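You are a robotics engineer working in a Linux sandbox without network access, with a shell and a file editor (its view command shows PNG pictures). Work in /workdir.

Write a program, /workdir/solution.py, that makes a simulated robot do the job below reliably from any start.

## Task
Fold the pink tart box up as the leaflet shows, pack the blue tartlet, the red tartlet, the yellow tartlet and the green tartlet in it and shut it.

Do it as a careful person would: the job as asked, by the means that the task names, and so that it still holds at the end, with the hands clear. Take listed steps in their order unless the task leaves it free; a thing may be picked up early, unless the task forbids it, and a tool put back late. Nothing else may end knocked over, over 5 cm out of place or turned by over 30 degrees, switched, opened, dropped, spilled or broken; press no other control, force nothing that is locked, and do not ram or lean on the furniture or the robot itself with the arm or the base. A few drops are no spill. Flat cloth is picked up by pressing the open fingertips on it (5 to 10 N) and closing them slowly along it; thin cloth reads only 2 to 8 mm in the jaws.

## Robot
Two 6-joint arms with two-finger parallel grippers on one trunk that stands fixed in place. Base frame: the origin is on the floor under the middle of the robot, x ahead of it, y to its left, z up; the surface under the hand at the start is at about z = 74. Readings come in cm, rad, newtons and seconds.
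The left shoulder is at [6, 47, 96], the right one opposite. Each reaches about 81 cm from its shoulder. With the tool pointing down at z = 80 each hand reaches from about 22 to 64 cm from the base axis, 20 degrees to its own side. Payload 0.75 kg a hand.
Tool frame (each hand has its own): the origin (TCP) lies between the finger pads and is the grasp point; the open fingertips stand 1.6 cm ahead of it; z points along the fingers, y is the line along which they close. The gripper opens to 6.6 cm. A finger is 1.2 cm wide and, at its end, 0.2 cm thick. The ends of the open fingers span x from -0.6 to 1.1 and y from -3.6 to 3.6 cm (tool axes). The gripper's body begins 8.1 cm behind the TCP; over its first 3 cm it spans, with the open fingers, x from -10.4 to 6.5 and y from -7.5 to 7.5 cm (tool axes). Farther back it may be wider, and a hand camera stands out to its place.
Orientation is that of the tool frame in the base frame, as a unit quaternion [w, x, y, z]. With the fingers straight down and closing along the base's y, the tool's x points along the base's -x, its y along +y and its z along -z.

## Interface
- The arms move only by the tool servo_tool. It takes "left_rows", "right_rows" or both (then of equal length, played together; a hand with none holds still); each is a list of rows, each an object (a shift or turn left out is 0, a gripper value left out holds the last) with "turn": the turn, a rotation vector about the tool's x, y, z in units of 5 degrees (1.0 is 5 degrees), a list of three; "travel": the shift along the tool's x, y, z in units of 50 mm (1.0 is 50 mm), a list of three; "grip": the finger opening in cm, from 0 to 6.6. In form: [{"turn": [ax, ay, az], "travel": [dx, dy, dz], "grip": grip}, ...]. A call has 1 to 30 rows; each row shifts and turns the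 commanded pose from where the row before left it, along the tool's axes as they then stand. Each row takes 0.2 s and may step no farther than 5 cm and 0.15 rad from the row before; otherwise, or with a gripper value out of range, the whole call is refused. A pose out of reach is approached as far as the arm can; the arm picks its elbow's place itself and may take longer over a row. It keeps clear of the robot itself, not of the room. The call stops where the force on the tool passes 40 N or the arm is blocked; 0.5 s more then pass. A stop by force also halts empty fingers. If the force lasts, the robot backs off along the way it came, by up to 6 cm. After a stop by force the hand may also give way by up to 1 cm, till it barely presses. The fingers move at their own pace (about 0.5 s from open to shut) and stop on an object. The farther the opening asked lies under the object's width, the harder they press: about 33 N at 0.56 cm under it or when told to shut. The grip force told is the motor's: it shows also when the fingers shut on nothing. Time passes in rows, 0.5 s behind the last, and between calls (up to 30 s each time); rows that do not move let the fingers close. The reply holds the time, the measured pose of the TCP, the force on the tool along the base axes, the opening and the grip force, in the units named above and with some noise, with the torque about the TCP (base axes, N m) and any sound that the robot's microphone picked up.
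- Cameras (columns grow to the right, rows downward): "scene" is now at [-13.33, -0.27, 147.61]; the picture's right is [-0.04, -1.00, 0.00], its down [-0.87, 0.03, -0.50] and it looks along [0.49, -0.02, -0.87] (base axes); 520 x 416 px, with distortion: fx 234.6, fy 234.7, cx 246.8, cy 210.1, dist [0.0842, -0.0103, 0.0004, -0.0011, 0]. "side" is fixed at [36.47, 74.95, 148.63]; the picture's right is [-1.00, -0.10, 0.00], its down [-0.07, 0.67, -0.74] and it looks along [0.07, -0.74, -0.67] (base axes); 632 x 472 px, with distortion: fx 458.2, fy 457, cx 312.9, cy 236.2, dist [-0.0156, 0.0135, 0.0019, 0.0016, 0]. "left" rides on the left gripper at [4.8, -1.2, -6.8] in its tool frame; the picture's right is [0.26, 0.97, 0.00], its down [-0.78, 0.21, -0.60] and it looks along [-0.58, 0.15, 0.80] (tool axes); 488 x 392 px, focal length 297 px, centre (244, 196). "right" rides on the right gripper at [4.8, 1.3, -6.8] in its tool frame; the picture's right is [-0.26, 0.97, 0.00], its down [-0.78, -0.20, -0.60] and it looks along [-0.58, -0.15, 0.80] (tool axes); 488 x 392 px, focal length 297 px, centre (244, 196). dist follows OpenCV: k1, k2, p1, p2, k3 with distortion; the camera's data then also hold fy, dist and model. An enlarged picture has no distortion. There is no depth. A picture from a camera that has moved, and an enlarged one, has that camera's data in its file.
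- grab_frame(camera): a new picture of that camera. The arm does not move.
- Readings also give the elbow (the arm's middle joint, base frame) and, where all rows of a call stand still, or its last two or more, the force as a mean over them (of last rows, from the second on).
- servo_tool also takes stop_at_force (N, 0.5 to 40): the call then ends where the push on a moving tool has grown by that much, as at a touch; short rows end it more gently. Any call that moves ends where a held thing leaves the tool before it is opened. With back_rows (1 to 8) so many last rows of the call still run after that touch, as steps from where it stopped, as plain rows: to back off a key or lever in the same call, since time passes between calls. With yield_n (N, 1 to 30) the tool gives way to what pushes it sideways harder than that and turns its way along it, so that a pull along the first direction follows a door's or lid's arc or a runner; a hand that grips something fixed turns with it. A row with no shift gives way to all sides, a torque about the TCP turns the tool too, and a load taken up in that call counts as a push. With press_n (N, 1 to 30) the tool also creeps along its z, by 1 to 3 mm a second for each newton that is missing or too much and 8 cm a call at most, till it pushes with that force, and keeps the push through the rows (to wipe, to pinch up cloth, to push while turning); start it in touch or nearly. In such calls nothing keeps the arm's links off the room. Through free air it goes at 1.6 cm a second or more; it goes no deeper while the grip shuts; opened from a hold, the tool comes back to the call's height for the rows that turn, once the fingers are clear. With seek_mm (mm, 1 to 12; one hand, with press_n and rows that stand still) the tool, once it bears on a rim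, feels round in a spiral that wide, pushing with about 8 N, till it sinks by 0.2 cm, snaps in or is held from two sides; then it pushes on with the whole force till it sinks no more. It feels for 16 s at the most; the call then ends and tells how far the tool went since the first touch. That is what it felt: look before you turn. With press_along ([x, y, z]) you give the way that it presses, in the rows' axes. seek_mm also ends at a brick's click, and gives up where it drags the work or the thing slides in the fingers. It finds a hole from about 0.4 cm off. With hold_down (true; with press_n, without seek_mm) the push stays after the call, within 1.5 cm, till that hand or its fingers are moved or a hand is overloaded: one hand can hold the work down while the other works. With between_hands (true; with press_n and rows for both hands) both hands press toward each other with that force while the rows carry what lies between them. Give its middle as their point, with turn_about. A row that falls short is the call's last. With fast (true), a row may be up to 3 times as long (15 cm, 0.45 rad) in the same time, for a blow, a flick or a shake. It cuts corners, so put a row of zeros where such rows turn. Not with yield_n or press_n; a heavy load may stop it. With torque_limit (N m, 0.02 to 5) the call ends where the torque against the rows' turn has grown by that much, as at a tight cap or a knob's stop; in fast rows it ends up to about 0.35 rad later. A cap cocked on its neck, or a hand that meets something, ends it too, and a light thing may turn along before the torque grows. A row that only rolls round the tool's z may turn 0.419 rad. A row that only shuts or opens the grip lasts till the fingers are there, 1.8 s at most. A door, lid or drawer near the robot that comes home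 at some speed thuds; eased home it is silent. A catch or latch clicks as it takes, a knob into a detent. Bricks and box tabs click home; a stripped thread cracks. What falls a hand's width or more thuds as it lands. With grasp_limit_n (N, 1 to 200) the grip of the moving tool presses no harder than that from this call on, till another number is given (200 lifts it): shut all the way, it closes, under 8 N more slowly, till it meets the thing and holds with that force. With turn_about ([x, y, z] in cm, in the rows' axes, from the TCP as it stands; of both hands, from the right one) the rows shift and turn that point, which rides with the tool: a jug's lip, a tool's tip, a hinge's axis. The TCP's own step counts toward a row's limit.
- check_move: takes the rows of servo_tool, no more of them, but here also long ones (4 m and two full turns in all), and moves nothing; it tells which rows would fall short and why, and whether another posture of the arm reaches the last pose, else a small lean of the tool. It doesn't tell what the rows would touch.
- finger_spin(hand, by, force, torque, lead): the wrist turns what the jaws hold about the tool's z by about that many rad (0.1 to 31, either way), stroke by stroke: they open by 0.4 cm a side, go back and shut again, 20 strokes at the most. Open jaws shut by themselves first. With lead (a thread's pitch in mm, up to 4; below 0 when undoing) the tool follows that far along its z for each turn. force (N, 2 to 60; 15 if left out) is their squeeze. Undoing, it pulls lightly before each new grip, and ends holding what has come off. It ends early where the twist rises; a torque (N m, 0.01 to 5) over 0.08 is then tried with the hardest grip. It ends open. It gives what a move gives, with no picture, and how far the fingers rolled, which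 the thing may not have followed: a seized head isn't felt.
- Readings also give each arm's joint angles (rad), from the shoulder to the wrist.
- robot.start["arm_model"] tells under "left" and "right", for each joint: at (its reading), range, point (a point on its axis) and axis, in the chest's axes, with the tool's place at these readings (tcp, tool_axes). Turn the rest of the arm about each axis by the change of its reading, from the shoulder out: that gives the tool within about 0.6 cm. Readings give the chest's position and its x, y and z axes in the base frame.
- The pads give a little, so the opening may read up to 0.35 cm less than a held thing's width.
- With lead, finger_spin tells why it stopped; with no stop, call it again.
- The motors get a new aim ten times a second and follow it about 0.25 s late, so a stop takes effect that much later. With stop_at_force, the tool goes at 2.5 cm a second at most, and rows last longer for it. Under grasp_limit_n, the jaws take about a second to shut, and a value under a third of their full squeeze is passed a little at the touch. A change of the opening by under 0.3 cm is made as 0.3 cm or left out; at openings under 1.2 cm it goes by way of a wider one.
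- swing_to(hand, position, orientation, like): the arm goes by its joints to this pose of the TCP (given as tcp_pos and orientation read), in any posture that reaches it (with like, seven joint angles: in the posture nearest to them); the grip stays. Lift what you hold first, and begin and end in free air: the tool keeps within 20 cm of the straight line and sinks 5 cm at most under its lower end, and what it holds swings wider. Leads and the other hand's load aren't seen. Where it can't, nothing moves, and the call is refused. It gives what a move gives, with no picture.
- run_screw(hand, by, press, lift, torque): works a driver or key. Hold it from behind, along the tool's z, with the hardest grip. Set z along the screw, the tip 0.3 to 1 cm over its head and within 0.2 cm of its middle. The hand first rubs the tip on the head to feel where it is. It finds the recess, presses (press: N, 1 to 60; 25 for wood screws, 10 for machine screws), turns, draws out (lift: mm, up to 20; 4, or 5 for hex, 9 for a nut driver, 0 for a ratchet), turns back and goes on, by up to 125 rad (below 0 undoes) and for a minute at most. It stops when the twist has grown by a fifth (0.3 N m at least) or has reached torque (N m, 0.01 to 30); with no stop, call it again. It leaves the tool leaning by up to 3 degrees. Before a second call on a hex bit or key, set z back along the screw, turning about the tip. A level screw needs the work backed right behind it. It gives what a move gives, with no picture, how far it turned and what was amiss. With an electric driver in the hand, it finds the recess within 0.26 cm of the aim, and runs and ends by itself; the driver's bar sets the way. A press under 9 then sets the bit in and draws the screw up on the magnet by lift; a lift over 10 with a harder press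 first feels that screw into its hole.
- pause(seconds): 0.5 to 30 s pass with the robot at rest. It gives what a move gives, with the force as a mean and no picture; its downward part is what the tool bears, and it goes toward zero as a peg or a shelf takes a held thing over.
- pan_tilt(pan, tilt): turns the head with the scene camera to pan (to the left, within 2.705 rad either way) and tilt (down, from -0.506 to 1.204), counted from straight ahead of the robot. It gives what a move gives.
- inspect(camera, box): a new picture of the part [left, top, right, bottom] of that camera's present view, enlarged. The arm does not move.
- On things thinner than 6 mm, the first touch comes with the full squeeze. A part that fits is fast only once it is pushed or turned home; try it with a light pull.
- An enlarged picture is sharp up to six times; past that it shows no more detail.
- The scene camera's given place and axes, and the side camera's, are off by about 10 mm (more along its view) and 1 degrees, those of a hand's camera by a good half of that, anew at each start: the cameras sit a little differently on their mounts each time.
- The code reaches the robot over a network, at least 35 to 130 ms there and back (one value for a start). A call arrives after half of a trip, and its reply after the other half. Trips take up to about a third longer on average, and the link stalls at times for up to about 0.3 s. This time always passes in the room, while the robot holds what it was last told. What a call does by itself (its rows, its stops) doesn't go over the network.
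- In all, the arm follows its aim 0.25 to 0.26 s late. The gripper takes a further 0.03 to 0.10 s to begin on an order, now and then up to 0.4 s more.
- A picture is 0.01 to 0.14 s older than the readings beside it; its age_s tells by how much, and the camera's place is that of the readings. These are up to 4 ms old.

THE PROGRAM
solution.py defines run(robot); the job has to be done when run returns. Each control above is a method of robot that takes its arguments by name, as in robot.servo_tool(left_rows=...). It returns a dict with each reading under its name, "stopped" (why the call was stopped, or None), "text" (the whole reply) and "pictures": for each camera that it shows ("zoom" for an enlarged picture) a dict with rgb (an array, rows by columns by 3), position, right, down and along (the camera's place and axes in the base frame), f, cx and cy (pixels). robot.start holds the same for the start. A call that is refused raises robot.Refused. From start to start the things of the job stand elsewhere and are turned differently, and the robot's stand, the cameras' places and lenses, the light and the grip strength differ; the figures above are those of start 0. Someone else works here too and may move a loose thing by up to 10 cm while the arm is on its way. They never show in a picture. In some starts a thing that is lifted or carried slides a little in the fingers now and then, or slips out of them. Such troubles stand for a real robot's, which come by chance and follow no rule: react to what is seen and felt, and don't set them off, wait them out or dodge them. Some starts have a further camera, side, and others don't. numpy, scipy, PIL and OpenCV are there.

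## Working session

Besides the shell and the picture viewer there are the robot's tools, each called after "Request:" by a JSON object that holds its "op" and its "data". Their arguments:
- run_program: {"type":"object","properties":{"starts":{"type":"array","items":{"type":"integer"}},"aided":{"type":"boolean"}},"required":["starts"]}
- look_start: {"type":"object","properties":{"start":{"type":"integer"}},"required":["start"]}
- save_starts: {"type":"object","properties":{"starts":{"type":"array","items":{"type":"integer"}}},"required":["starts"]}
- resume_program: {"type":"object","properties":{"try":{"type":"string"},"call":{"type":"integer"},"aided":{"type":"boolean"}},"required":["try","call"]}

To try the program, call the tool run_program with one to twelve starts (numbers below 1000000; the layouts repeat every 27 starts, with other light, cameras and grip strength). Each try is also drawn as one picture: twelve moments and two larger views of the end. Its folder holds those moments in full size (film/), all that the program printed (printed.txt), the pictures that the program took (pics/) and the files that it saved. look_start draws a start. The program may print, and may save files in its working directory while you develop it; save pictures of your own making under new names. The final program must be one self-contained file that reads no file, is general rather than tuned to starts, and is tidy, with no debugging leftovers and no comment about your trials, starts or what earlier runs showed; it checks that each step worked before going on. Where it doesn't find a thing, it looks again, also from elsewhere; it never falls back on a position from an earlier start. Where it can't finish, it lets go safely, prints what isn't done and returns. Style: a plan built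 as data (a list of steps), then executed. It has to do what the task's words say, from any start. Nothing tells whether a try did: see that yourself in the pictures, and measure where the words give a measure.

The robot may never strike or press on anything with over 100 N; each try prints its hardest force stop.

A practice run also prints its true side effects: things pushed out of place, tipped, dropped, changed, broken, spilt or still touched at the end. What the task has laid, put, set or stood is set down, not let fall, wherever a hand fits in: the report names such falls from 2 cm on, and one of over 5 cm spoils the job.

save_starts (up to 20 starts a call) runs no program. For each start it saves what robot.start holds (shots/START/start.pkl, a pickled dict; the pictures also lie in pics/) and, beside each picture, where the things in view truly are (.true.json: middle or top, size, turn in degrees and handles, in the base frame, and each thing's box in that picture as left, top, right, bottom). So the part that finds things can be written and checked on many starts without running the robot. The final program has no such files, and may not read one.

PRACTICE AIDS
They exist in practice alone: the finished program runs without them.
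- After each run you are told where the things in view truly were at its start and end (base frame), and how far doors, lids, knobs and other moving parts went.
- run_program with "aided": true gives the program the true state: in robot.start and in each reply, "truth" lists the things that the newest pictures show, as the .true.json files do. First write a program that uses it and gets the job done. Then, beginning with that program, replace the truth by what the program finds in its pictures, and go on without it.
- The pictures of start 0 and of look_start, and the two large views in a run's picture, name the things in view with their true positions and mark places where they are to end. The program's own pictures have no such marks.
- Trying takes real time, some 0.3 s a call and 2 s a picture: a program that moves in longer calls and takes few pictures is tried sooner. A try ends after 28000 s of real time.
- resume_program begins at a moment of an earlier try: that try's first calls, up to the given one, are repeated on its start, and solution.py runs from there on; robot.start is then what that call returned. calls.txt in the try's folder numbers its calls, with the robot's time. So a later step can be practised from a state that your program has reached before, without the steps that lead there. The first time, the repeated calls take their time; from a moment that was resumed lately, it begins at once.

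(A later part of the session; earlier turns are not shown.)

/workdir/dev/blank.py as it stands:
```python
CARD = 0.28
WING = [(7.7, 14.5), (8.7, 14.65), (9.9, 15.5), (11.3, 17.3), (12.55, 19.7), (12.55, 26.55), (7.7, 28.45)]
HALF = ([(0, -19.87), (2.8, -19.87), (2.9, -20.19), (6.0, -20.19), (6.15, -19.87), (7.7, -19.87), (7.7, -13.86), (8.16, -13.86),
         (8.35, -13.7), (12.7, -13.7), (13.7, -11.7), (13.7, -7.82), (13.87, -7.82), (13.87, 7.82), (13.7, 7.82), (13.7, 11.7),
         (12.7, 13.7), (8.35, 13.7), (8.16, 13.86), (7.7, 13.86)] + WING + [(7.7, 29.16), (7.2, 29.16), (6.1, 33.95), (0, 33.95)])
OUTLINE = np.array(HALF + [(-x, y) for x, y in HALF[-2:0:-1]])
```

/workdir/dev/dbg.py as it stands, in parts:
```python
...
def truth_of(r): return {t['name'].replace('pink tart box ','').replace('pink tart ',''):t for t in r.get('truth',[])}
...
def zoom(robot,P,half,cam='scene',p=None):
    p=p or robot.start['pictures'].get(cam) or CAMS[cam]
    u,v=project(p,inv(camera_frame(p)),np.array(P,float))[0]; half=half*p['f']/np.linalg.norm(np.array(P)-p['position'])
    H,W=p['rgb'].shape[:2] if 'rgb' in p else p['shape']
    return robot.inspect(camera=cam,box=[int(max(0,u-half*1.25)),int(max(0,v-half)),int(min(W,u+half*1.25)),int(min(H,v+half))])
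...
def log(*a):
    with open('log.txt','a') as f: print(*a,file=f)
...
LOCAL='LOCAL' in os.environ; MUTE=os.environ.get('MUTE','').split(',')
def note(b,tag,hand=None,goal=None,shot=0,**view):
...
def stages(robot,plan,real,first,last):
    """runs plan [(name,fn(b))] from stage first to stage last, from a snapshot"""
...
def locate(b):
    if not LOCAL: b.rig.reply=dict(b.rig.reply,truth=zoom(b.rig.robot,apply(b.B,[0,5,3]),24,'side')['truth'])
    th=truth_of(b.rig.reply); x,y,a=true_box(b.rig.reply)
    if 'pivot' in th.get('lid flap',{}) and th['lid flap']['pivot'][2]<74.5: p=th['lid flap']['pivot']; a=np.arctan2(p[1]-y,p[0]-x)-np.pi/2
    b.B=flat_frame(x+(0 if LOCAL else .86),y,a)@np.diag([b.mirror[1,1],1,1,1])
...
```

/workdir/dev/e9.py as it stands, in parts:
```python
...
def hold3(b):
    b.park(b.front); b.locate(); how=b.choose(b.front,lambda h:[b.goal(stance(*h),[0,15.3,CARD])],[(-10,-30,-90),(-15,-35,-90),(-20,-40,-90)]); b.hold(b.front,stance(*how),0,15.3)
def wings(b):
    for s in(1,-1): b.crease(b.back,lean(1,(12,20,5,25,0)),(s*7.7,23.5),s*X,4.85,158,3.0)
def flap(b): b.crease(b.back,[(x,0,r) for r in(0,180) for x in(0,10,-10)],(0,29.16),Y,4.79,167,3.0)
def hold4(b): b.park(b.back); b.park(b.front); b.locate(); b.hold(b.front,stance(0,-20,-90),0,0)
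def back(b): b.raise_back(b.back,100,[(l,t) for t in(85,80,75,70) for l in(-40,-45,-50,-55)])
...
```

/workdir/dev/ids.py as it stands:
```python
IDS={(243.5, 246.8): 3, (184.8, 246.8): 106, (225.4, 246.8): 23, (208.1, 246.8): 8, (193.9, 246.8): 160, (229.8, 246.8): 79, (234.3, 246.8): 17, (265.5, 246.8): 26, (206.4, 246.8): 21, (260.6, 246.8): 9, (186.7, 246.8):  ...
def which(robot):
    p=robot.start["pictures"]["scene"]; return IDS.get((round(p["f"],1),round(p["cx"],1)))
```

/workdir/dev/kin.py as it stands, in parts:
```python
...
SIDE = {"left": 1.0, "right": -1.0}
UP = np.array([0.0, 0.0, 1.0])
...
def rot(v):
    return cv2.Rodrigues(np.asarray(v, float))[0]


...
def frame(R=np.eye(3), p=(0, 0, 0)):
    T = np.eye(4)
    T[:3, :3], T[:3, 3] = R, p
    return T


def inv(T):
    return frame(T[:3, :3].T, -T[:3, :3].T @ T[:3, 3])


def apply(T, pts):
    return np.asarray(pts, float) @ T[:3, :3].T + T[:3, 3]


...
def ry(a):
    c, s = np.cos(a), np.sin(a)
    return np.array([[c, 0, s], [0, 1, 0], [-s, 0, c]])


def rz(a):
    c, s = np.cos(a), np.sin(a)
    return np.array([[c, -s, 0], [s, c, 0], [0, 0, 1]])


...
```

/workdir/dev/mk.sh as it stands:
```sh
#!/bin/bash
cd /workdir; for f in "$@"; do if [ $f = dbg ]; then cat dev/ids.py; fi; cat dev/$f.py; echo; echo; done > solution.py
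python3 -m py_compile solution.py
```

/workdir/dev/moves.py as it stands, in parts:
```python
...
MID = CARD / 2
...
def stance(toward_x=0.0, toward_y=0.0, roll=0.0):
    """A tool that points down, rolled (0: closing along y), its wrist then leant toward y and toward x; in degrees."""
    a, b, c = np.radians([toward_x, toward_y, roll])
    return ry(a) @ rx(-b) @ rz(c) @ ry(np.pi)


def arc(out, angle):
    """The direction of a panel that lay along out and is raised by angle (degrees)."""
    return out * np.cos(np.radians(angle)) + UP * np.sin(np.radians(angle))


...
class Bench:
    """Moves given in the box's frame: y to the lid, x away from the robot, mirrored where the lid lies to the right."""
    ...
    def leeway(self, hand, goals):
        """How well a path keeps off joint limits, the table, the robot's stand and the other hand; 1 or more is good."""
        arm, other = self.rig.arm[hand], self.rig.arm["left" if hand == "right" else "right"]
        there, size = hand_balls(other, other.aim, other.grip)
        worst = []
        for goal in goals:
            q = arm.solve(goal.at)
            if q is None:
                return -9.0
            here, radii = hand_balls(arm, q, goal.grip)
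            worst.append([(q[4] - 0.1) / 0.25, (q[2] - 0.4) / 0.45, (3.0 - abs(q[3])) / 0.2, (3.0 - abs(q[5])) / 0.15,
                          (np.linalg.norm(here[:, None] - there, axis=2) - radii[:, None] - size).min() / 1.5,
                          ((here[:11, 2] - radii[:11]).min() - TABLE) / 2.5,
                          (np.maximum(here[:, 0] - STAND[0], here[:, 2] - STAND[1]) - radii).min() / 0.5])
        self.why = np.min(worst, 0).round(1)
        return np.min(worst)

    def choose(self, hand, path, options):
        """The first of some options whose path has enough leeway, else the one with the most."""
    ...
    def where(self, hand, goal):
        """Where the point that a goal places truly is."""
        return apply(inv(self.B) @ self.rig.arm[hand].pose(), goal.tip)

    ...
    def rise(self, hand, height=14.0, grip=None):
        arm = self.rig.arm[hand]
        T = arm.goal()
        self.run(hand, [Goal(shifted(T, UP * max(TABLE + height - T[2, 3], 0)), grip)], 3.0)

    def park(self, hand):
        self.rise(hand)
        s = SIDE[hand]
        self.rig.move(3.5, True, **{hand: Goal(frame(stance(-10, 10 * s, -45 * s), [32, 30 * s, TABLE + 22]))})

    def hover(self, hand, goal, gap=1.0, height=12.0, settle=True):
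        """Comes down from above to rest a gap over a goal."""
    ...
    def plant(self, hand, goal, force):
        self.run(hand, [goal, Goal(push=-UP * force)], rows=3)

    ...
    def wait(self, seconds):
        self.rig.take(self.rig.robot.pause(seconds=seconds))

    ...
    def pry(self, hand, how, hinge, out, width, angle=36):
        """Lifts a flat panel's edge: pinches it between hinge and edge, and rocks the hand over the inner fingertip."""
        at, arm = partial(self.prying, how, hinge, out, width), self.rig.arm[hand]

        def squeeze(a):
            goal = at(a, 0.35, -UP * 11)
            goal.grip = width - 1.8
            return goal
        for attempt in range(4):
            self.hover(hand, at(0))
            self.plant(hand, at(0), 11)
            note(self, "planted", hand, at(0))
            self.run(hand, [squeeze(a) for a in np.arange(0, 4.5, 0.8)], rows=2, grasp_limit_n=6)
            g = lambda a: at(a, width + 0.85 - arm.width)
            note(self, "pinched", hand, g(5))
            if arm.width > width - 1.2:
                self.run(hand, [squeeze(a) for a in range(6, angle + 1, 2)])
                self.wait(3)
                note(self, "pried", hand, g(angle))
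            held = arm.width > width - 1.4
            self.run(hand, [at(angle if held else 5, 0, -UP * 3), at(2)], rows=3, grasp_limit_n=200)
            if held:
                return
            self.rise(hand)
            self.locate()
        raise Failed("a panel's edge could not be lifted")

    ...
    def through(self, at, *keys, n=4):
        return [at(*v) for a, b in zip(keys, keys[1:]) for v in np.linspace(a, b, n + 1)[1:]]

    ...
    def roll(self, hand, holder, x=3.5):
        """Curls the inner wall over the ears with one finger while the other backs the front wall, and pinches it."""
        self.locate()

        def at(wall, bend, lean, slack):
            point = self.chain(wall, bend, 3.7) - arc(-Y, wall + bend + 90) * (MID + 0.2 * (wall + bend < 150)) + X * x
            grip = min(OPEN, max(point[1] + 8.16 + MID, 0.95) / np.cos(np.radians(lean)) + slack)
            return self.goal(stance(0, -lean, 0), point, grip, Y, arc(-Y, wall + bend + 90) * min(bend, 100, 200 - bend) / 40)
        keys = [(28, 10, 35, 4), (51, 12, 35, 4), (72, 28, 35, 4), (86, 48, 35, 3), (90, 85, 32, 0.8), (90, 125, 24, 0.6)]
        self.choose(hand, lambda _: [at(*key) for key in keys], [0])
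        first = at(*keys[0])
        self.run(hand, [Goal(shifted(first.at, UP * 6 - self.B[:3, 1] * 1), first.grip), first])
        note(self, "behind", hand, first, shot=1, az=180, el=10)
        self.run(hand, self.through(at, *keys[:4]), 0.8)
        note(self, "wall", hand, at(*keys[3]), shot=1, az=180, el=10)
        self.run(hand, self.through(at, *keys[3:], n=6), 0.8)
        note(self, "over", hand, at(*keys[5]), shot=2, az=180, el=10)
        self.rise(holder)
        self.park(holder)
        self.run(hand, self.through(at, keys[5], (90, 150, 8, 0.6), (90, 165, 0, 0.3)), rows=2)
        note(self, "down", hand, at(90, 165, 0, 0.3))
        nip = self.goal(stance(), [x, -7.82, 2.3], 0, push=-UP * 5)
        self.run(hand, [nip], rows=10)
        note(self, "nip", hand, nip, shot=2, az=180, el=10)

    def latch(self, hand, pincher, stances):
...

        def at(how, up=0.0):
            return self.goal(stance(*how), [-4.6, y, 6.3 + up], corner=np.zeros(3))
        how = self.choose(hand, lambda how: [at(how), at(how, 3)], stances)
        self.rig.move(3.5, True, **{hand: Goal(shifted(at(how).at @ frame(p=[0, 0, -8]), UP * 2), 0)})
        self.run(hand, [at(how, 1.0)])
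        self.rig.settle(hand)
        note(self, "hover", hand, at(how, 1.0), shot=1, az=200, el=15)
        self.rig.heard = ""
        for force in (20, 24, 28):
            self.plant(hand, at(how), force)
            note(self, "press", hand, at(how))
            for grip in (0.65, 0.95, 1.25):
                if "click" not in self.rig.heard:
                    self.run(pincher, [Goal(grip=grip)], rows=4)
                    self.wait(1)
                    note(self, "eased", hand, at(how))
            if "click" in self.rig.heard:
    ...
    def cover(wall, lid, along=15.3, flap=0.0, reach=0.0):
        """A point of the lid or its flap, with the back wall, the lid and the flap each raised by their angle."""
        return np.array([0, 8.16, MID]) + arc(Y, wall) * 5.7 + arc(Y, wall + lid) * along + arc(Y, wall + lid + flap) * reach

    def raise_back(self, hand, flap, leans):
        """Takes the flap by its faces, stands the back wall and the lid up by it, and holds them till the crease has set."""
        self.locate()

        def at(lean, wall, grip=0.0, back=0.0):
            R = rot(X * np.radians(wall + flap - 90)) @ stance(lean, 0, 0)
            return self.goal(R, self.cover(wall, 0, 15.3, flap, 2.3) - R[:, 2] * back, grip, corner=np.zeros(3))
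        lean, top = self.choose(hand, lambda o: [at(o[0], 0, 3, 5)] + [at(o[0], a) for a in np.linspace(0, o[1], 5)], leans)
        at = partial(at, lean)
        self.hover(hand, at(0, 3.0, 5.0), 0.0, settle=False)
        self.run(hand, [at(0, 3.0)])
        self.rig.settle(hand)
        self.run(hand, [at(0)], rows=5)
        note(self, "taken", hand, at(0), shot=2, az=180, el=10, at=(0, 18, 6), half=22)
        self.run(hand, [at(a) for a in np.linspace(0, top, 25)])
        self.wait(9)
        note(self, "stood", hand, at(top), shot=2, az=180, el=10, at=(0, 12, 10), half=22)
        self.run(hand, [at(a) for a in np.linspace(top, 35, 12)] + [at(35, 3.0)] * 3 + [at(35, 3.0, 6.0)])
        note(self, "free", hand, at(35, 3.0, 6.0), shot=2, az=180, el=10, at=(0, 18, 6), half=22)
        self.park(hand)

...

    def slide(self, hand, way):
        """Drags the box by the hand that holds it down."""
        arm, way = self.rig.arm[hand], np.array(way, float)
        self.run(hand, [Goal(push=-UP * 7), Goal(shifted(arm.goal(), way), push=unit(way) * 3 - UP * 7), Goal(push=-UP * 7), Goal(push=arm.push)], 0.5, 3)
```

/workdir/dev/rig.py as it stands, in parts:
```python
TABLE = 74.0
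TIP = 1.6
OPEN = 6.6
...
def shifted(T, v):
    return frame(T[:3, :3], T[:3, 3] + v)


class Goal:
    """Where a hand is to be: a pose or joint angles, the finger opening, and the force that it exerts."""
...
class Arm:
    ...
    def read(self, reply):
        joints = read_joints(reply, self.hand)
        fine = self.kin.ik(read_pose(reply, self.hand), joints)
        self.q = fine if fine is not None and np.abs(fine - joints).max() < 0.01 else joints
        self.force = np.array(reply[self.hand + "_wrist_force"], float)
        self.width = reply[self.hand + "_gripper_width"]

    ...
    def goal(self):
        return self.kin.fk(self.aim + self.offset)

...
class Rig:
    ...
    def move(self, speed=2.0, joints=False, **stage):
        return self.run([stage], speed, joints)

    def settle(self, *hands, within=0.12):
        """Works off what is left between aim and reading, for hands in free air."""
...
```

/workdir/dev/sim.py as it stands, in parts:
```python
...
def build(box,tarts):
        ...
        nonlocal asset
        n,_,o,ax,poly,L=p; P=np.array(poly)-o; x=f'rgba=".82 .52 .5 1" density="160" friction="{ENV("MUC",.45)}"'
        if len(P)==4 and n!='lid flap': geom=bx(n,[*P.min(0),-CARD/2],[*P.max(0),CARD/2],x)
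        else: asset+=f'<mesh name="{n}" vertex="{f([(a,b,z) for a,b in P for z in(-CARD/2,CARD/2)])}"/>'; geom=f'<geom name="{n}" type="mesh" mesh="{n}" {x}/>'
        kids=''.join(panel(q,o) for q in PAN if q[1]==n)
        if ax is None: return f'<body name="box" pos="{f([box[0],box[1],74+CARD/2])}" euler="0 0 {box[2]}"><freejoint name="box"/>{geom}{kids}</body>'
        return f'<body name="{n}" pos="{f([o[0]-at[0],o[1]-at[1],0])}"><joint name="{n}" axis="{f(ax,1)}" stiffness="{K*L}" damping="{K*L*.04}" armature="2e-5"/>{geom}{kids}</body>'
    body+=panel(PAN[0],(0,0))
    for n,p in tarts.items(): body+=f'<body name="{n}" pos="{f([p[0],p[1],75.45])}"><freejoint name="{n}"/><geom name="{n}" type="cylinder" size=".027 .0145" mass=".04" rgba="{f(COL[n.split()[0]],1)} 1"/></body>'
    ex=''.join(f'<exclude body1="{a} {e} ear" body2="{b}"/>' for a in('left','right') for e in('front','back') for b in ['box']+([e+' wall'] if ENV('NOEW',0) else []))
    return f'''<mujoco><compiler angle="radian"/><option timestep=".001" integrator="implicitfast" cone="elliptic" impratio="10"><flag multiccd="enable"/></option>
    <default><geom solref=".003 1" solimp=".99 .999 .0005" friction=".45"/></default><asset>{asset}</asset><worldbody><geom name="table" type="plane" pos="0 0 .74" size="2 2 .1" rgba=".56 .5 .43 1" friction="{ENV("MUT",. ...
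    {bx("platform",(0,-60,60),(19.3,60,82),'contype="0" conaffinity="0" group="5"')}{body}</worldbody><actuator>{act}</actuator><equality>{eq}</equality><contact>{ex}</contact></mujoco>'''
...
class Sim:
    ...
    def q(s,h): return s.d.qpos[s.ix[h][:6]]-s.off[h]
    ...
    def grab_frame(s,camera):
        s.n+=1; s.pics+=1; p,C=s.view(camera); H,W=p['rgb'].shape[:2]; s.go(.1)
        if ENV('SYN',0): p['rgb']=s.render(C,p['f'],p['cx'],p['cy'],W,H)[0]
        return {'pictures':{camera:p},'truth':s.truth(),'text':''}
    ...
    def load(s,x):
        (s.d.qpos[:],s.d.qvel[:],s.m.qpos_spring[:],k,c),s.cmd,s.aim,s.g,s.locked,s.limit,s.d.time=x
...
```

```bash
cd /workdir; BOX="(39.5,-4,0)" K=0.005 MUTE=insist,planted,pinched,pried,up,free,set FROM=roll python3 dev/sim.py 25 | cut -c1-260
```

```text
#127 choose 0 [ 2.3  2.7 10.1 16.8  1.9  2.5 29.7]  |  | 
#128 behind at 3.5,-16.9,5.20 e -0.0,0.0,0.0 g5.16/0 |  | Lfp-box:6 Lfm-box:9
#129 wall at 3.4,-6.1,9.34 e -0.1,0.0,-0.1 g5.58/0 | fw=81 iw=51 wt=5 | Lfp-box:6 Lfm-box:9 Rfp-iw:1
#130 over at 3.4,-4.8,4.44 e -0.1,-0.1,0.0 g4.54/1 | fw=86 iw=109 wt=16 | Lfp-box:6 Lfm-box:9 Rfp-iw:2
#134 down at 3.6,-6.6,2.82 e 0.1,-0.1,0.2 g2.20/3 | fw=91 iw=139 lfe=90 rfe=90 box=39.4,-4.5,-0 | Lfp-box:3 Lfm-box:6 Rfp-iw:3 iw-rfe:3 iw-lfe:2 Rfm-fw:4 fw-lfe:1 fw-rfe:1
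   #135 servo_tool ['heard: a click']
#135 nip at 3.6,-8.2,2.47 e 0.1,-0.4,0.2 g0.89/33 | fw=90 iw=90 ls=90 rs=90 wt=90 box=39.5,-4.3,-1 | Rfp-iw:33 Rfm-fw:34 fw-lfe:38 iw-lfe:43 fw-rfe:38 iw-rfe:43 iw-ls:2 iw-rs:2
#135 == roll  |  | 
#135 choose (-35, 30, 0) [ 1.1  2.  10.8  8.5  0.9  3.5  8. ]  |  | 
#137 hover at -4.7,-7.8,7.29 e -0.1,-0.0,-0.0 g-0.00/0 |  | Rfp-iw:32 Rfm-fw:34 fw-lfe:1 iw-lfe:10 fw-rfe:1 iw-rfe:10
#138 press at -4.7,-7.7,6.34 e -0.1,-0.0,0.0 g-0.08/0 | wt=91 | Rfp-iw:33 Rfm-fw:34 fw-lfe:1 iw-lfe:11 fw-rfe:1 iw-rfe:11 Lfp-wt:21
#140 eased at -4.7,-7.7,6.34 e -0.1,-0.0,0.0 g-0.08/0 | box=39.5,-4.3,-0 | Lfp-wt:21 Rfp-iw:33 Rfm-fw:33 fw-lfe:1 iw-lfe:11 fw-rfe:1 iw-rfe:11
#142 eased at -4.7,-7.7,6.34 e -0.1,-0.0,0.0 g-0.08/0 | fw=91 ls=93 rs=93 | Lfp-wt:20 Rfp-iw:10 Rfm-fw:10 iw-lfe:3 iw-rfe:3
#144 eased at -4.6,-7.7,6.34 e -0.0,-0.0,0.0 g-0.09/0 |  | Lfp-wt:20
#146 press at -4.6,-7.8,6.33 e -0.0,-0.1,0.0 g-0.10/0 | fw=90 | Lfp-wt:24 fw-lfe:1 iw-lfe:11 fw-rfe:1 iw-rfe:11 Rfm-fw:34 Rfp-iw:33
#148 eased at -4.6,-7.8,6.33 e -0.0,-0.0,0.0 g-0.10/0 | fw=91 | Lfp-wt:24 Rfp-iw:33 Rfm-fw:33 fw-lfe:1 iw-lfe:11 fw-rfe:1 iw-rfe:11
#150 eased at -4.6,-7.8,6.33 e -0.0,-0.0,0.0 g-0.10/0 |  | Lfp-wt:24 Rfp-iw:10 Rfm-fw:10 iw-lfe:3 iw-rfe:3
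#152 eased at -4.6,-7.8,6.33 e -0.0,-0.0,0.0 g-0.10/0 |  | Lfp-wt:24
#154 press at -4.6,-7.8,6.33 e 0.0,-0.1,0.0 g-0.11/0 | fw=90 | Lfp-wt:28 fw-lfe:1 iw-lfe:11 fw-rfe:1 iw-rfe:11 Rfm-fw:34 Rfp-iw:34
#156 eased at -4.6,-7.8,6.32 e 0.0,-0.1,0.0 g-0.12/0 | fw=91 | Lfp-wt:28 Rfp-iw:33 Rfm-fw:33 fw-lfe:1 iw-lfe:11 fw-rfe:1 iw-rfe:11
#158 eased at -4.6,-7.8,6.32 e 0.0,-0.1,0.0 g-0.12/0 |  | Lfp-wt:28 Rfp-iw:10 Rfm-fw:10 iw-lfe:3 iw-rfe:3
#160 eased at -4.6,-7.8,6.32 e 0.0,-0.1,0.0 g-0.12/0 |  | Lfp-wt:28
#161 latched at -4.6,-7.8,6.32 e 0.0,-0.1,0.0 g-0.12/0 |  | Lfp-wt:28 fw-lfe:1 iw-lfe:11 fw-rfe:2 iw-rfe:11 Rfm-fw:34 Rfp-iw:33
FAILED latch the tabs did not click home
#167 latch  | fw=90 wt=90 | Lfp-wt:29 Rfp-iw:21 Rfm-fw:21 fw-lfe:1 iw-lfe:7 fw-rfe:1 iw-rfe:7 !Lfp~Rcam:1.5
== sim 25 time 377 calls 40 pics 0 real 11
```

```bash
cd /workdir; python3 - <<'E'
s=open('dev/moves.py').read()
s=s.replace('''        self.rig.heard = ""
        for force''','''        for force''').replace('''backs the front wall, and pinches it."""
        self.locate()
''','''backs the front wall, and pinches it."""
        self.locate()
        self.rig.heard = ""
''')
open('dev/moves.py','w').write(s)
E
dev/mk.sh kin blank rig calib moves dbg e9; BOX="(39.5,-4,0)" K=0.005 MUTE=insist,planted,pinched,pried,up,set,behind,wall,over,down,nip,hover,press FROM=roll python3 dev/sim.py 25 | cut -c1-260
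```

```text
#127 choose 0 [ 2.3  2.7 10.1 16.8  1.9  2.5 29.7]  |  | 
   #135 servo_tool ['heard: a click']
#135 == roll  | fw=90 iw=90 lfe=90 ls=90 rfe=90 rs=90 wt=90 box=39.5,-4.3,-1 | Lfp-box:6 Lfm-box:9 Rfp-iw:33 iw-rfe:43 iw-lfe:43 Rfm-fw:34 fw-lfe:38 fw-rfe:38 iw-ls:2 iw-rs:2
#135 choose (-35, 30, 0) [ 1.1  2.  10.8  8.5  0.9  3.5  8. ]  |  | 
#138 latched at -4.7,-7.7,6.34 e -0.1,-0.0,0.0 g-0.08/0 | wt=91 | Rfp-iw:33 Rfm-fw:34 fw-lfe:1 iw-lfe:11 fw-rfe:1 iw-rfe:11 Lfp-wt:21
#144 == latch  | ls=93 rs=93 wt=90 | Lfp-wt:21 Rfp-iw:20 Rfm-fw:21 fw-lfe:1 iw-lfe:7 fw-rfe:1 iw-rfe:7
#146 choose (-10, -30, -90) [ 2.1  1.2 13.8  4.1 13.7  1.7 17.8]  |  | 
#149 == hold3  |  | Rfm-lid:15
#149 choose (0, 25, 90) [ 0.3  2.3  3.3  9.3  3.   1.6 25. ]  |  | 
#168 free  | rlw=93 box=39.6,-4.3,-0 | Rfm-lid:16 Lfm-table:14 Lfp-lid:11 Lfm-rlw:9 Lfp-rlw:9
#168 choose (0, 25, 90) [0.8 3.4 8.5 8.9 2.5 1.6 6.4]  |  | 
#184 free  | llw=91 | Rfm-lid:16 Lfp-table:16 Lfm-lid:12 Lfp-llw:24 Lfm-llw:16
#184 == wings  |  | 
#184 choose (10, 0, 180) [ 3.1  2.4 13.5  1.3 -0.9  1.9 21.7]  |  | 
FAILED flap the left hand has no room
#184 flap  |  | 
== sim 25 time 435 calls 57 pics 0 real 26
```

```bash
cd /workdir; sed -i 's/\[(-10,-30,-90),(-15,-35,-90),(-20,-40,-90)\]/[(-15,-40,-90)]/' dev/e9.py
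dev/mk.sh kin blank rig calib moves dbg e9; BOX="(39.5,-4,0)" K=0.005 MUTE=insist,planted,pinched,pried,up,set,behind,wall,over,down,nip,hover,press FROM=hold3 python3 dev/sim.py 25 | cut -c1-260
```

```text
#146 choose (-15, -40, -90) [ 0.8  1.7 11.9  7.1 14.6  0.6 17.5]  |  | 
#152 == hold3  | rbe=90 box=39.8,-5.2,0 | Rrail-ls:6 Rrail-lbe:2 Rfm-lid:15
#152 choose (0, 25, 90) [ 0.2  2.3  2.7  9.1  3.9  1.6 24.5]  |  | 
#171 free  | rbe=91 rlw=93 box=39.9,-5.2,1 | Rrail-lbe:2 Rfm-lid:18 Lfm-table:13 Lfp-lid:12 Lfm-rlw:9 Lfp-rlw:9
#171 choose (0, 12, 90) [ 1.1  3.  12.2  5.5  1.5  1.9  5.9]  |  | 
   #174 servo_tool ['STOP force']
FAILED wings the left hand was stopped
#174 wings  |  | Rrail-lbe:1 Rfm-lid:15 Lfp-table:38
== sim 25 time 410 calls 30 pics 0 real 13
```

```bash
cd /workdir; python3 - <<'E'
s=open('dev/moves.py').read()
s=s.replace('''            worst.append([(q[4] - 0.1)''','''            inside = np.abs(apply(inv(self.B), here[:11])[:, :2]).max(1) < 8.2 + radii[:11] / 2
            worst.append([(q[4] - 0.1)''').replace('''((here[:11, 2] - radii[:11]).min() - TABLE) / 2.5,''','''(np.where(inside, here[:11, 2] - 4.0, here[:11, 2]) - radii[:11] - TABLE).min() / 2.5,''')
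open('dev/moves.py','w').write(s)
s=open('dev/e9.py').read()
s=s.replace("[(-15,-40,-90)]","[(-10,-30,-90),(-15,-30,-90),(-5,-30,-90),(-10,-33,-90),(-20,-25,-90)]")
s=s.replace("[(x,0,r) for r in(0,180) for x in(0,10,-10)],(0,29.16)","[(x,0,r) for r in(0,180) for x in(0,10,20)],(3.0,29.16)")
open('dev/e9.py','w').write(s)
E
dev/mk.sh kin blank rig calib moves dbg e9; BOX="(39.5,-4,0)" K=0.005 MUTE=insist,planted,pinched,pried,up,set,behind,wall,over,down,nip,hover,press FROM=hold3 python3 dev/sim.py 25 | cut -c1-260
```

```text
#146 choose (-20, -25, -90) [ 2.   1.2 14.3  2.2 12.9  0.5 13.8]  |  | 
#149 == hold3  |  | Rfm-lid:15
#149 choose (0, 25, 90) [ 0.3  2.3  3.3  9.3  3.2  1.6 25. ]  |  | 
#168 free  | rlw=93 box=39.5,-4.3,-0 | Rfm-lid:15 Lfm-table:14 Lfp-lid:11 Lfm-rlw:9 Lfp-rlw:9
#168 choose (0, 25, 90) [0.8 3.4 8.5 9.  1.8 1.6 6.2]  |  | 
#184 free  | llw=91 box=39.6,-4.3,-0 | Rfm-lid:18 Lfp-table:21 Lfm-lid:12 Lfp-llw:25 Lfm-llw:17 !Lrail~platform:0.0
#184 == wings  |  | 
#184 choose (10, 0, 0) [ 3.4  2.1 13.4 14.5  1.   1.9 29.7]  |  | 
#200 free  | lf=97 box=39.6,-4.4,-0 | Rfm-lid:18 Lfp-table:18 Lfm-lf:13 Lfp-lf:18 Lfm-lid:1 !Lrail~Rrail:1.2
#200 == flap  |  | 
#207 == hold4  | box=39.4,-4.9,-0 | Rfm-lid:14 Rfp-box:8 Rfm-box:7
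#207 choose (-55, 70) [ 3.1  1.7  5.9  2.6 -0.2  0.7 -0.9]  |  | 
FAILED back the left hand has no room
#207 back  |  | 
== sim 25 time 489 calls 63 pics 0 real 19
```

```bash
cd /workdir; cat > dev/e10.py <<'E'
import itertools
def test(b):
    b.locate(); flap=100
    def at(lean,x,wall,grip=0.0,back=0.0):
        R=rot(X*np.radians(wall+flap-90))@stance(lean,0,0)
        return b.goal(R,b.cover(wall,0,15.3,flap,2.3)-R[:,2]*back+X*x,grip,corner=np.zeros(3))
    for top in(60,70,80,88):
      for lean in(-25,-35,-45,-55):
        for x in(0,3):
            s=b.leeway(b.back,[at(lean,x,0,3,3)]+[at(lean,x,a) for a in np.linspace(0,top,6)]); log(top,lean,x,round(s,1),b.why if s>-9 else '')
PLAN=[('hold4',None),('test',test)]
def run(robot): stages(robot,PLAN,'','test','test')
E
dev/mk.sh kin blank rig calib moves dbg e10; BOX="(39.5,-4,0)" K=0.005 FROM=test python3 dev/sim.py 25 | cut -c1-260
```

```text
60 -25 0 0.5 [ 2.   0.5  9.6 10.1  1.2  2.7 16.3]
60 -25 3 -9.0 
60 -35 0 0.6 [ 2.   1.3  8.7  7.1  0.6  2.1 10.7]
60 -35 3 1.0 [ 1.9  1.   8.8  7.7  1.1  2.1 13.3]
60 -45 0 0.9 [2.4 1.8 7.  4.4 0.9 1.4 4.9]
60 -45 3 0.7 [2.3 1.6 6.9 4.9 0.7 1.4 6.7]
60 -55 0 0.1 [3.1 2.3 5.9 2.6 2.1 0.7 0.1]
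60 -55 3 0.7 [3.  2.1 5.7 2.9 1.2 0.7 1.2]
70 -25 0 -9.0 
70 -25 3 -9.0 
70 -35 0 -9.0 
70 -35 3 -9.0 
70 -45 0 -1.8 [ 2.4  1.1  7.   4.4 -1.8  1.4  4.9]
70 -45 3 -2.3 [ 2.3  0.9  6.9  4.9 -2.3  1.4  6.7]
70 -55 0 -0.2 [ 3.1  1.7  5.9  2.6 -0.2  0.7  0.1]
70 -55 3 -1.5 [ 3.   1.6  5.7  2.9 -1.5  0.7  1.2]
80 -25 0 -9.0 
80 -25 3 -9.0 
80 -35 0 -9.0 
80 -35 3 -9.0 
80 -45 0 -9.0 
80 -45 3 -9.0 
80 -55 0 -1.6 [ 3.1  1.1  5.9  2.6 -1.6  0.7  0.1]
80 -55 3 -3.1 [ 3.   0.9  5.7  2.9 -3.1  0.7  1.2]
88 -25 0 -9.0 
88 -25 3 -9.0 
88 -35 0 -9.0 
88 -35 3 -9.0 
88 -45 0 -9.0 
88 -45 3 -9.0 
88 -55 0 -9.0 
88 -55 3 -9.0 
#207 == test  |  | 
== sim 25 time 489 calls 0 pics 0 real 0
```

```bash
cd /workdir; python3 - <<'E'
import json,glob,cv2,numpy as np
best=[]
for f in glob.glob('shots/*/pics/*.true.json'):
    for t in json.load(open(f))['things']:
        if t['name'].endswith('tartlet') and 'goal' not in t['name']:
            b=t['box']; best.append((b[2]-b[0],f,b,t))
best.sort(key=lambda x:-x[0]); print(best[0][3]); print(best[0][1])
tiles=[]
for w,f,b,t in best[:40:5]+[x for x in best if 'side' in x[1]][:8:2]:
    im=cv2.imread(f.replace('.true.json','.png')); cx,cy=(b[0]+b[2])/2,(b[1]+b[3])/2; r=max(b[2]-b[0],b[3]-b[1])*.7
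    M=np.array([[120/r,0,120-cx*120/r],[0,120/r,120-cy*120/r]]); tiles.append(cv2.warpAffine(im,M,(240,240),flags=cv2.INTER_CUBIC))
cv2.imwrite('pics/t.png',np.vstack([np.hstack(tiles[i:i+4]) for i in(0,4,8)]))
for t in json.load(open('shots/25/pics/000_scene.true.json'))['things']:
    if 'tartlet' in t['name'] or t['name'] in('pink tart box','pink tart box lid flap'): print(t)
E
```

```text
Traceback (most recent call last):
  File "<stdin>", line 6, in <module>
KeyError: 'box'
```

View /workdir/pics/t.png

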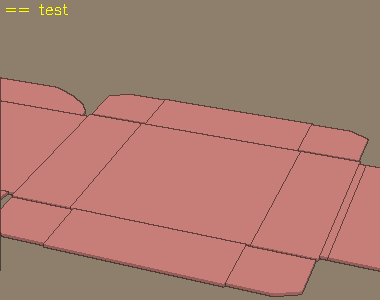

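```bash
cd /workdir; python3 - <<'E'
import json,glob,cv2,numpy as np
j=json.load(open('shots/25/pics/000_scene.true.json')); print(j.keys())
for t in j['things']:
    if 'tartlet' in t['name'] or t['name'] in('pink tart box','pink tart box lid flap'): print(t)
key=[k for k in j['things'][0] if 'box' in k][0]
best=[]
for f in glob.glob('shots/*/pics/*.true.json'):
    for t in json.load(open(f))['things']:
        if t['name'].endswith('tartlet') and 'goal' not in t['name'] and key in t:
            b=t[key]; best.append((b[2]-b[0],f,b,t))
best.sort(key=lambda x:-x[0]); print(best[0][1])
tiles=[]
for w,f,b,t in best[:40:5]+[x for x in best if 'side' in x[1]][:8:2]:
    im=cv2.imread(f.replace('.true.json','.png')); cx,cy=(b[0]+b[2])/2,(b[1]+b[3])/2; r=max(b[2]-b[0],b[3]-b[1])*.7
    M=np.array([[120/r,0,120-cx*120/r],[0,120/r,120-cy*120/r]]); tiles.append(cv2.warpAffine(im,M,(240,240),flags=cv2.INTER_CUBIC))
cv2.imwrite('pics/t.png',np.vstack([np.hstack(tiles[i:i+4]) for i in(0,4,8)]))
E
```

```text
dict_keys(['time_s', 'things'])
{'name': 'pink tart box', 'centre': [37.1, -6.0, 74.1], 'size': [16.3, 16.3, 0.3], 'yaw': 5.0, 'tilt': 0, 'foot_top_z': [74.0, 74.3], 'box': [246, 246, 301, 292]}
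{'name': 'blue tartlet', 'centre': [40.7, 36.2, 75.4], 'size': [5.4, 5.4, 2.9], 'yaw': -72.0, 'tilt': 0, 'foot_top_z': [74.0, 76.9], 'box': [139, 246, 157, 262]}
{'name': 'red tartlet', 'centre': [49.4, 30.6, 75.4], 'size': [5.4, 5.4, 2.9], 'yaw': 43.0, 'tilt': 0, 'foot_top_z': [74.0, 76.9], 'box': [162, 227, 179, 241]}
{'name': 'yellow tartlet', 'centre': [31.8, -40.3, 75.4], 'size': [5.4, 5.4, 2.9], 'yaw': 9.0, 'tilt': 0, 'foot_top_z': [74.0, 76.9], 'box': [375, 276, 398, 296]}
{'name': 'green tartlet', 'centre': [42.1, -41.3, 75.4], 'size': [5.4, 5.4, 2.9], 'yaw': -137.0, 'tilt': 0, 'foot_top_z': [74.0, 76.9], 'box': [369, 249, 389, 266]}
shots/16/pics/000_right.true.json
```

View /workdir/pics/t.png

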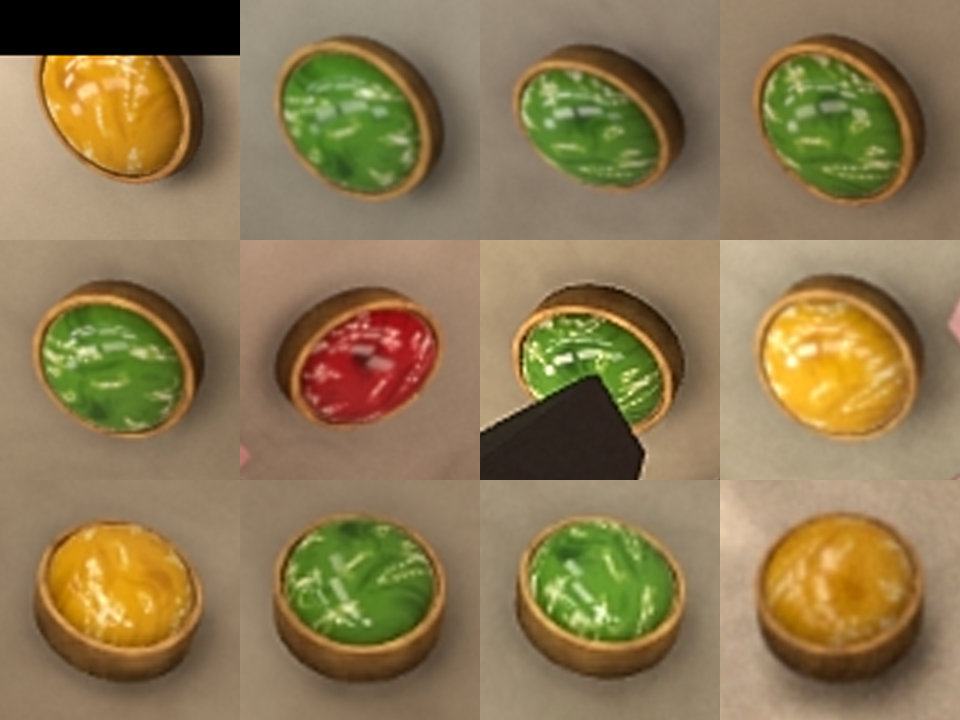

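```bash
cd /workdir; python3 - <<'E'
s=open('dev/moves.py').read()
a=s.index("    def raise_back(self"); b=s.index("    def slide(self")
new='''    def behind_lid(self, wall, lid, along, lean, force=0.0):
        """The shut fingers against the outer face of the lid, or of the back wall where along is negative."""
        normal = arc(Y, wall + lid * (along > 0) + 90)
        point = self.cover(wall, lid * (along > 0), along) - normal * MID
        return self.goal(stance(0, lean, -90), point, push=normal * force, corner=normal)

    def lift_lid(self, hand, lifter):
        """Lifts the lid by its near wing, so that the other hand can prop it from below."""
        self.locate()

        def wing(wall, grip=0.0, back=0.0):
            R = stance(0, -28 - wall * 0.9, -90)
            return self.goal(R, self.cover(wall, 0, 8.0, 90, 2.8) - X * 7.6 - R[:, 2] * back, grip, corner=np.zeros(3))
        self.choose(lifter, lambda _: [wing(0, 3.5, 4), wing(0), wing(40)], [0])
        self.hover(lifter, wing(0, 3.5, 4), 0.0, settle=False)
        self.run(lifter, [wing(0, 3.5)])
        self.rig.settle(lifter)
        self.run(lifter, [wing(0)], rows=6, grasp_limit_n=10)
        note(self, "taken", lifter, wing(0), shot=2, az=180, el=10, at=(0, 18, 6), half=22)
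        self.run(lifter, [wing(a) for a in np.linspace(0, 42, 15)])
        note(self, "lifted", lifter, wing(42), shot=2, az=180, el=10, at=(0, 18, 6), half=22)
        at = self.behind_lid
        self.choose(hand, lambda _: [at(20, 0, 16, 62), at(24, 0, 9, 62), at(39, 0, 9, 62)], [0])
        self.rig.move(3.5, True, **{hand: Goal(shifted(at(20, 0, 17, 62).at, UP * 6 + self.B[:3, 1] * 4), 0)})
        self.run(hand, [at(20, 0, 16, 62), at(24, 0, 9, 62), at(36, 0, 9, 62)])
        note(self, "under", hand, at(36, 0, 9, 62), shot=2, az=180, el=10, at=(0, 18, 6), half=22)
        self.run(lifter, [wing(42, 3.5)] * 3 + [wing(42, 3.5, 8)], grasp_limit_n=200)
        self.park(lifter)

    def shut(self, hand, stop):
        """Pushes the lid up from below and over, against a hand that stands before the front wall."""
        self.locate()
        foot = self.goal(stance(0, -28, -90), [0, -9.0, 0], OPEN, corner=-UP)
        self.hover(stop, foot)
        self.plant(stop, foot, 8)
        note(self, "stop", stop, foot)
        at = self.behind_lid
        keys = [(36, 0, 9, 62, 0), (60, 0, 7, 60, 0), (75, 0, 3, 55, 0), (89, 0, 0.5, 50, 2), (91, 15, 2.5, 50, 2), (91, 40, 5, 45, 2), (91, 65, 6, 40, 2), (91, 90, 7, 35, 3)]
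        self.choose(hand, lambda _: [at(*key) for key in keys], [0])
        for a, b in zip(keys, keys[1:]):
            self.run(hand, self.through(at, a, b, n=10), 1.0)
            if b[0] == 89:
                self.wait(8)
            note(self, "lid %d %d" % b[:2], hand, at(*b), shot=2, az=180, el=10, at=(0, 5, 8), half=20)
        self.run(hand, [at(91, 90, 7, 35, 12)], rows=5)
        self.wait(8)
        note(self, "pressed", hand, at(*keys[-1]), shot=2, az=180, el=10)
        self.run(hand, [at(*keys[-1][:4])], rows=3)
        self.rise(hand, 20)
        note(self, "released", shot=2, az=180, el=10)
        self.wait(8)
        self.park(stop)

    def finger_room(self, goal, tartlets):
        """How far the fingers keep off the box's walls and off some tartlets."""
        t = np.linspace(0, 1, 12)[:, None]
        points = np.concatenate([np.c_[a * (0.55 + 1.75 * t), b * (goal.grip / 2 + 0.2 + 2.5 * t), TIP - 5.4 * t] for a in (-1, 0, 1) for b in (-1, 1)])
        points = apply(goal.at, points)
        x, y, z = apply(inv(self.B), points).T
        if np.abs(apply(inv(self.B), goal.at[:3, 3])[:2]).max() < 8:
            walls = np.minimum(8.0 - np.abs(x), np.minimum(7.7 - y, y + 7.35))
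        else:
            walls = np.maximum(np.abs(x) - 8.8, np.abs(y - 10.5) - 19.3)
        return min([np.where(z < 6, walls, 9).min()]
                   + [np.where(z < 3.2, np.linalg.norm(points[:, :2] - p[:2], axis=1) - 2.7, 9).min() for p in tartlets])

    def grasp(self, point, azimuth, lean, grip):
        R = rz(azimuth) @ ry(np.pi - np.radians(lean))
        goal = Goal(frame(R, point + UP * 1.0 - R[:, 2] * (TIP - 0.3)), grip)
        goal.tip = np.array([0, 0, TIP])
        return goal

    def best_grasp(self, hand, point, lean, grip, others):
        """The way round that suits a grasp best, with its score."""
        way = point - self.rig.arm[hand].kin.shoulder
        options = []
        for turn in np.radians(np.arange(-105, 106, 15)):
            goal = self.grasp(point, np.arctan2(way[1], way[0]) + turn, lean, grip)
            room = self.leeway(hand, [goal, Goal(shifted(goal.at, UP * 9), grip)])
            options.append((min(room, 1.0, self.finger_room(goal, others) / 0.6) - abs(turn) / 20, np.arctan2(way[1], way[0]) + turn))
        return max(options)

    def pack(self, colour):
        self.locate()
        places = self.find_tartlets()
        point = places.pop(colour)
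        others = list(places.values())
        slots = [apply(self.B, [x, y, CARD]) for x in (3.1, -3.1) for y in (-2.7, 3.3)]
        slots = [slot for slot in slots if all(np.linalg.norm(slot[:2] - p[:2]) > 4 for p in others)]
        hand = "left" if point[1] > self.B[1, 3] else "right"
        options = []
        for lean in (0, 10, 18, 26):
            a, pick = self.best_grasp(hand, point, lean, OPEN, others)
            for slot in slots:
                b, place = self.best_grasp(hand, slot, lean, 6.1, others)
                options.append((min(a, b) + 0.5 * ((slot[1] - self.B[1, 3]) * SIDE[hand] > 0), a, b, lean, pick, place, tuple(slot)))
        _, a, b, lean, pick, place, slot = max(options)
        note(self, "pack %s %.1f %.1f lean %d %d %d" % (colour, a, b, lean, np.degrees(pick), np.degrees(place)))
        take, put = self.grasp(point, pick, lean, OPEN), self.grasp(np.array(slot), place, lean, 0.0)
        self.hover(hand, take, 4.0)
        self.run(hand, [take], 1.0)
        self.rig.settle(hand)
        self.run(hand, [Goal(grip=0.0)], rows=8, grasp_limit_n=4)
        note(self, "taken", hand, take)
        self.run(hand, [Goal(shifted(take.at, UP * 8))], 1.5)
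        self.rig.move(2.5, True, **{hand: Goal(shifted(put.at, UP * 8))})
        self.rig.settle(hand)
        self.run(hand, [Goal(shifted(put.at, UP * 1.0))], 1.5)
        self.rig.settle(hand)
        self.run(hand, [put], 0.4)
        note(self, "put", hand, put, shot=2)
        self.run(hand, [Goal(grip=6.2)], rows=4, grasp_limit_n=200)
        self.run(hand, [Goal(shifted(put.at, UP * 8))], 1.5)
        self.park(hand)

'''
s=s[:a]+new+s[b:]
open('dev/moves.py','w').write(s)
s=open('dev/dbg.py').read()
s+='''def find_tartlets(b):
    th=truth_of(b.rig.reply)
    if not LOCAL:
        th={}
        for y in(-35,0,35): th.update(truth_of(zoom(b.rig.robot,[45,y,75],22,'side')))
        th.update(truth_of(b.rig.robot.grab_frame(camera='scene')))
    out=b.__dict__.setdefault('tarts',{}); out.update({k.split()[0]:np.array([t['centre'][0]+(0 if LOCAL else .86),t['centre'][1],TABLE]) for k,t in th.items() if k.endswith('tartlet') and 'goal' not in k}); return dict(out)
Bench.find_tartlets=find_tartlets
'''
open('dev/dbg.py','w').write(s)
s=open('dev/e9.py').read()
a=s.index('def hold4(b)')
s=s[:a]+'''def pack(b):
    b.park(b.back); b.park(b.front)
    for c in('blue','red','yellow','green'): b.pack(c)
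    log({k:apply(inv(b.B),v)[:2] for k,v in b.find_tartlets().items()})
def lift(b): b.lift_lid(b.back,b.front)
def shut(b): b.shut(b.back,b.front)
PLAN=[(f.__name__,f) for f in(held,sides,fears,bears,hold2,front,roll,latch,hold3,wings,flap,pack,lift,shut)]
def run(robot): stages(robot,PLAN,'037_start25/state_190.pkl','roll','shut')
'''
open('dev/e9.py','w').write(s)
E
dev/mk.sh kin blank rig calib moves dbg e9; BOX="(39.5,-4,0)" K=0.005 MUTE=insist,planted,pinched,pried,up,set,behind,wall,over,down,nip,hover,press FROM=pack python3 dev/sim.py 25 | cut -c1-260
```

```text
#204 pack blue 1.0 0.6 lean 26 27 -56  | lbe=89 rbe=90 box=39.4,-4.9,-0 | Rfm-lid:14
#208 taken at 1.3,41.2,0.73 e -0.0,-0.0,-0.0 g5.40/4 |  | Lfp-blue:4 Lfm-blue:4
#216 put at 3.5,-3.2,1.38 e 0.3,-0.3,0.4 g5.17/4 | lbe=90 rbe=91 | Lfp-blue:7 Lfm-blue:7 blue-box:11
#220 pack red 1.0 0.6 lean 26 -50 -120  | box=39.4,-4.8,-0 | Lfp-blue:33 Lfm-blue:33 blue-box:5 Lfp-rs:1 Lfp-box:7 Lfm-box:1
#225 taken at 10.1,35.3,0.75 e 0.0,-0.0,0.0 g5.40/4 |  | Lfp-red:4 Lfm-red:4
#233 put at -3.2,-3.0,1.34 e -0.1,-0.2,0.3 g5.16/4 |  | Lfp-red:8 Lfm-red:11 blue-box:2 box-red:16 Lfp-blue:1
#237 pack yellow 1.0 0.2 lean 26 59 116  |  | Lfp-blue:4 Lfp-red:32 Lfm-red:34 blue-box:5 box-red:6
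#241 taken at -7.5,-35.4,0.73 e -0.0,0.0,0.0 g5.40/4 |  | Rfp-yellow:4 Rfm-yellow:4
#249 put at -3.1,3.4,1.17 e 0.1,0.0,0.2 g5.12/4 |  | Rfp-yellow:10 Rfm-yellow:8 blue-box:3 box-yellow:14 Rfm-blue:2
#253 pack green 1.0 -1.0 lean 10 8 112  |  | Rfp-yellow:34 Rfm-blue:5 Rfm-yellow:32 blue-box:6 box-yellow:6 blue-rs:3 rfe-wt:2
#259 taken at 2.8,-36.5,0.70 e -0.0,-0.0,-0.0 g5.40/4 |  | Rfp-green:4 Rfm-green:4
#266 put at -3.0,-2.5,1.31 e 0.1,0.1,0.3 g5.40/4 | ls=90 box=39.4,-4.9,-0 | Rfp-green:7 Rfm-green:7 box-red:16 box-yellow:1 green-yellow:1 Rfp-ls:3 Rfm-red:12 lfe-wt:1
{'blue': array([ 4.4 , -1.19]), 'red': array([ 3.41, -5.59]), 'yellow': array([-5.  ,  1.49]), 'green': array([-3.1 , -2.71])}
#270 == pack  | ls=93 box=39.3,-5.1,0 | Rfp-ls:1 Rfp-green:34 Rfm-red:4 Rfm-green:34 blue-box:1 box-red:5 lfe-wt:1 Rfp-iw:10 iw-rfe:3
#270 choose 0 [ 4.6  1.7 12.8  5.4 17.7  0.6 25.2]  |  | 
FAILED lift the right hand has no room
#270 lift  |  | 
== sim 25 time 589 calls 70 pics 0 real 21
```

```bash
cd /workdir; python3 - <<'E'
s=open('dev/moves.py').read()
s=s.replace("R = stance(0, -28 - wall * 0.9, -90)","R = stance(0, -38 - wall * 0.8, -90)")
s=s.replace("point + UP * 1.0 - R[:, 2] * (TIP - 0.3)","point + UP * 1.35 - R[:, 2] * (TIP - 0.15)")
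s=s.replace("self.run(hand, [Goal(grip=6.2)], rows=4, grasp_limit_n=200)","self.run(hand, [Goal(grip=6.1)] * 3)")
s=s.replace("self.run(lifter, [wing(42, 3.5)] * 3 + [wing(42, 3.5, 8)], grasp_limit_n=200)","self.run(lifter, [wing(42, 3.5)] * 3 + [wing(42, 3.5, 8)])")
s=s.replace('''            self.run(hand, [at(angle if held else 5, 0, -UP * 3), at(2)], rows=3, grasp_limit_n=200)
''','''            self.run(hand, [at(angle if held else 5, 0, -UP * 3)], rows=3)
            self.run(hand, [at(2)], rows=3, grasp_limit_n=200)
''')
open('dev/moves.py','w').write(s)
s=open('dev/sim.py').read()
s=s.replace('''type="cylinder" size=".027 .0145" mass=".04"''','''type="cylinder" size=".027 .0145" mass=".04" condim="4" priority="2" friction=".8 .005"''')
open('dev/sim.py','w').write(s)
E
dev/mk.sh kin blank rig calib moves dbg e9; BOX="(39.5,-4,0)" K=0.005 MUTE=insist,planted,pinched,pried,up,set,behind,wall,over,down,nip,hover,press FROM=pack python3 dev/sim.py 25 | cut -c1-260
```

```text
#204 pack blue 1.0 0.8 lean 26 27 -56  | lbe=89 rbe=90 box=39.4,-4.9,-0 | Rfm-lid:14
#208 taken at 1.3,41.1,1.20 e -0.0,0.0,-0.0 g5.40/4 |  | Lfp-blue:4 Lfm-blue:4
#213 put at 3.1,-2.7,1.49 e -0.0,0.1,-0.0 g5.40/4 | lbe=90 rbe=91 | Lfp-blue:4 Lfm-blue:4 blue-box:1
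#217 pack red 1.0 -0.5 lean 10 -50 -83  |  | Lfp-blue:4 Lfm-blue:4
#221 taken at 10.0,35.5,1.26 e 0.0,0.0,0.1 g5.40/4 |  | Lfp-red:4 Lfm-red:4
#225 put at 3.1,3.3,1.54 e -0.0,-0.0,0.1 g5.40/4 | rs=91 | Lfp-red:4 Lfm-red:4 Lfp-rs:1 box-red:1
#229 pack yellow 0.9 0.2 lean 10 74 131  | rs=93 box=39.5,-4.9,-0 | Lfp-red:4 Lfm-red:4
#233 taken at -7.5,-35.4,1.20 e -0.0,-0.0,-0.0 g5.40/4 |  | Rfp-yellow:4 Rfm-yellow:4
#238 put at -3.1,3.3,1.48 e -0.0,-0.0,-0.0 g5.40/4 |  | Rfp-yellow:4 Rfm-yellow:4
#242 pack green 1.0 -0.8 lean 10 8 97  |  | Rfp-yellow:4 Rfm-yellow:4 box-red:1 box-yellow:1 Rfp-ls:1
#246 taken at 2.8,-36.4,1.23 e 0.0,0.0,0.0 g5.40/4 |  | Rfp-green:4 Rfm-green:4
#250 put at -3.2,-2.6,1.88 e -0.1,0.1,0.4 g5.40/4 | ls=90 box=39.6,-4.8,-0 | Rfp-green:6 Rfm-green:6 blue-box:7 Rfm-blue:6
{'blue': array([ 3.81, -2.58]), 'red': array([3.08, 3.32]), 'yellow': array([-3.12,  3.28]), 'green': array([-3.29, -2.62])}
#254 == pack  | ls=93 box=39.5,-4.8,-0 | Rfp-ls:13 Rfp-green:5 Rfm-blue:7 Rfm-green:5 blue-box:4 lfe-wt:8
#254 choose 0 [ 2.   1.1  4.5  4.3  8.9 -0.4 12.4]  |  | 
FAILED lift the right hand has no room
#254 lift  |  | 
== sim 25 time 573 calls 54 pics 0 real 12
```

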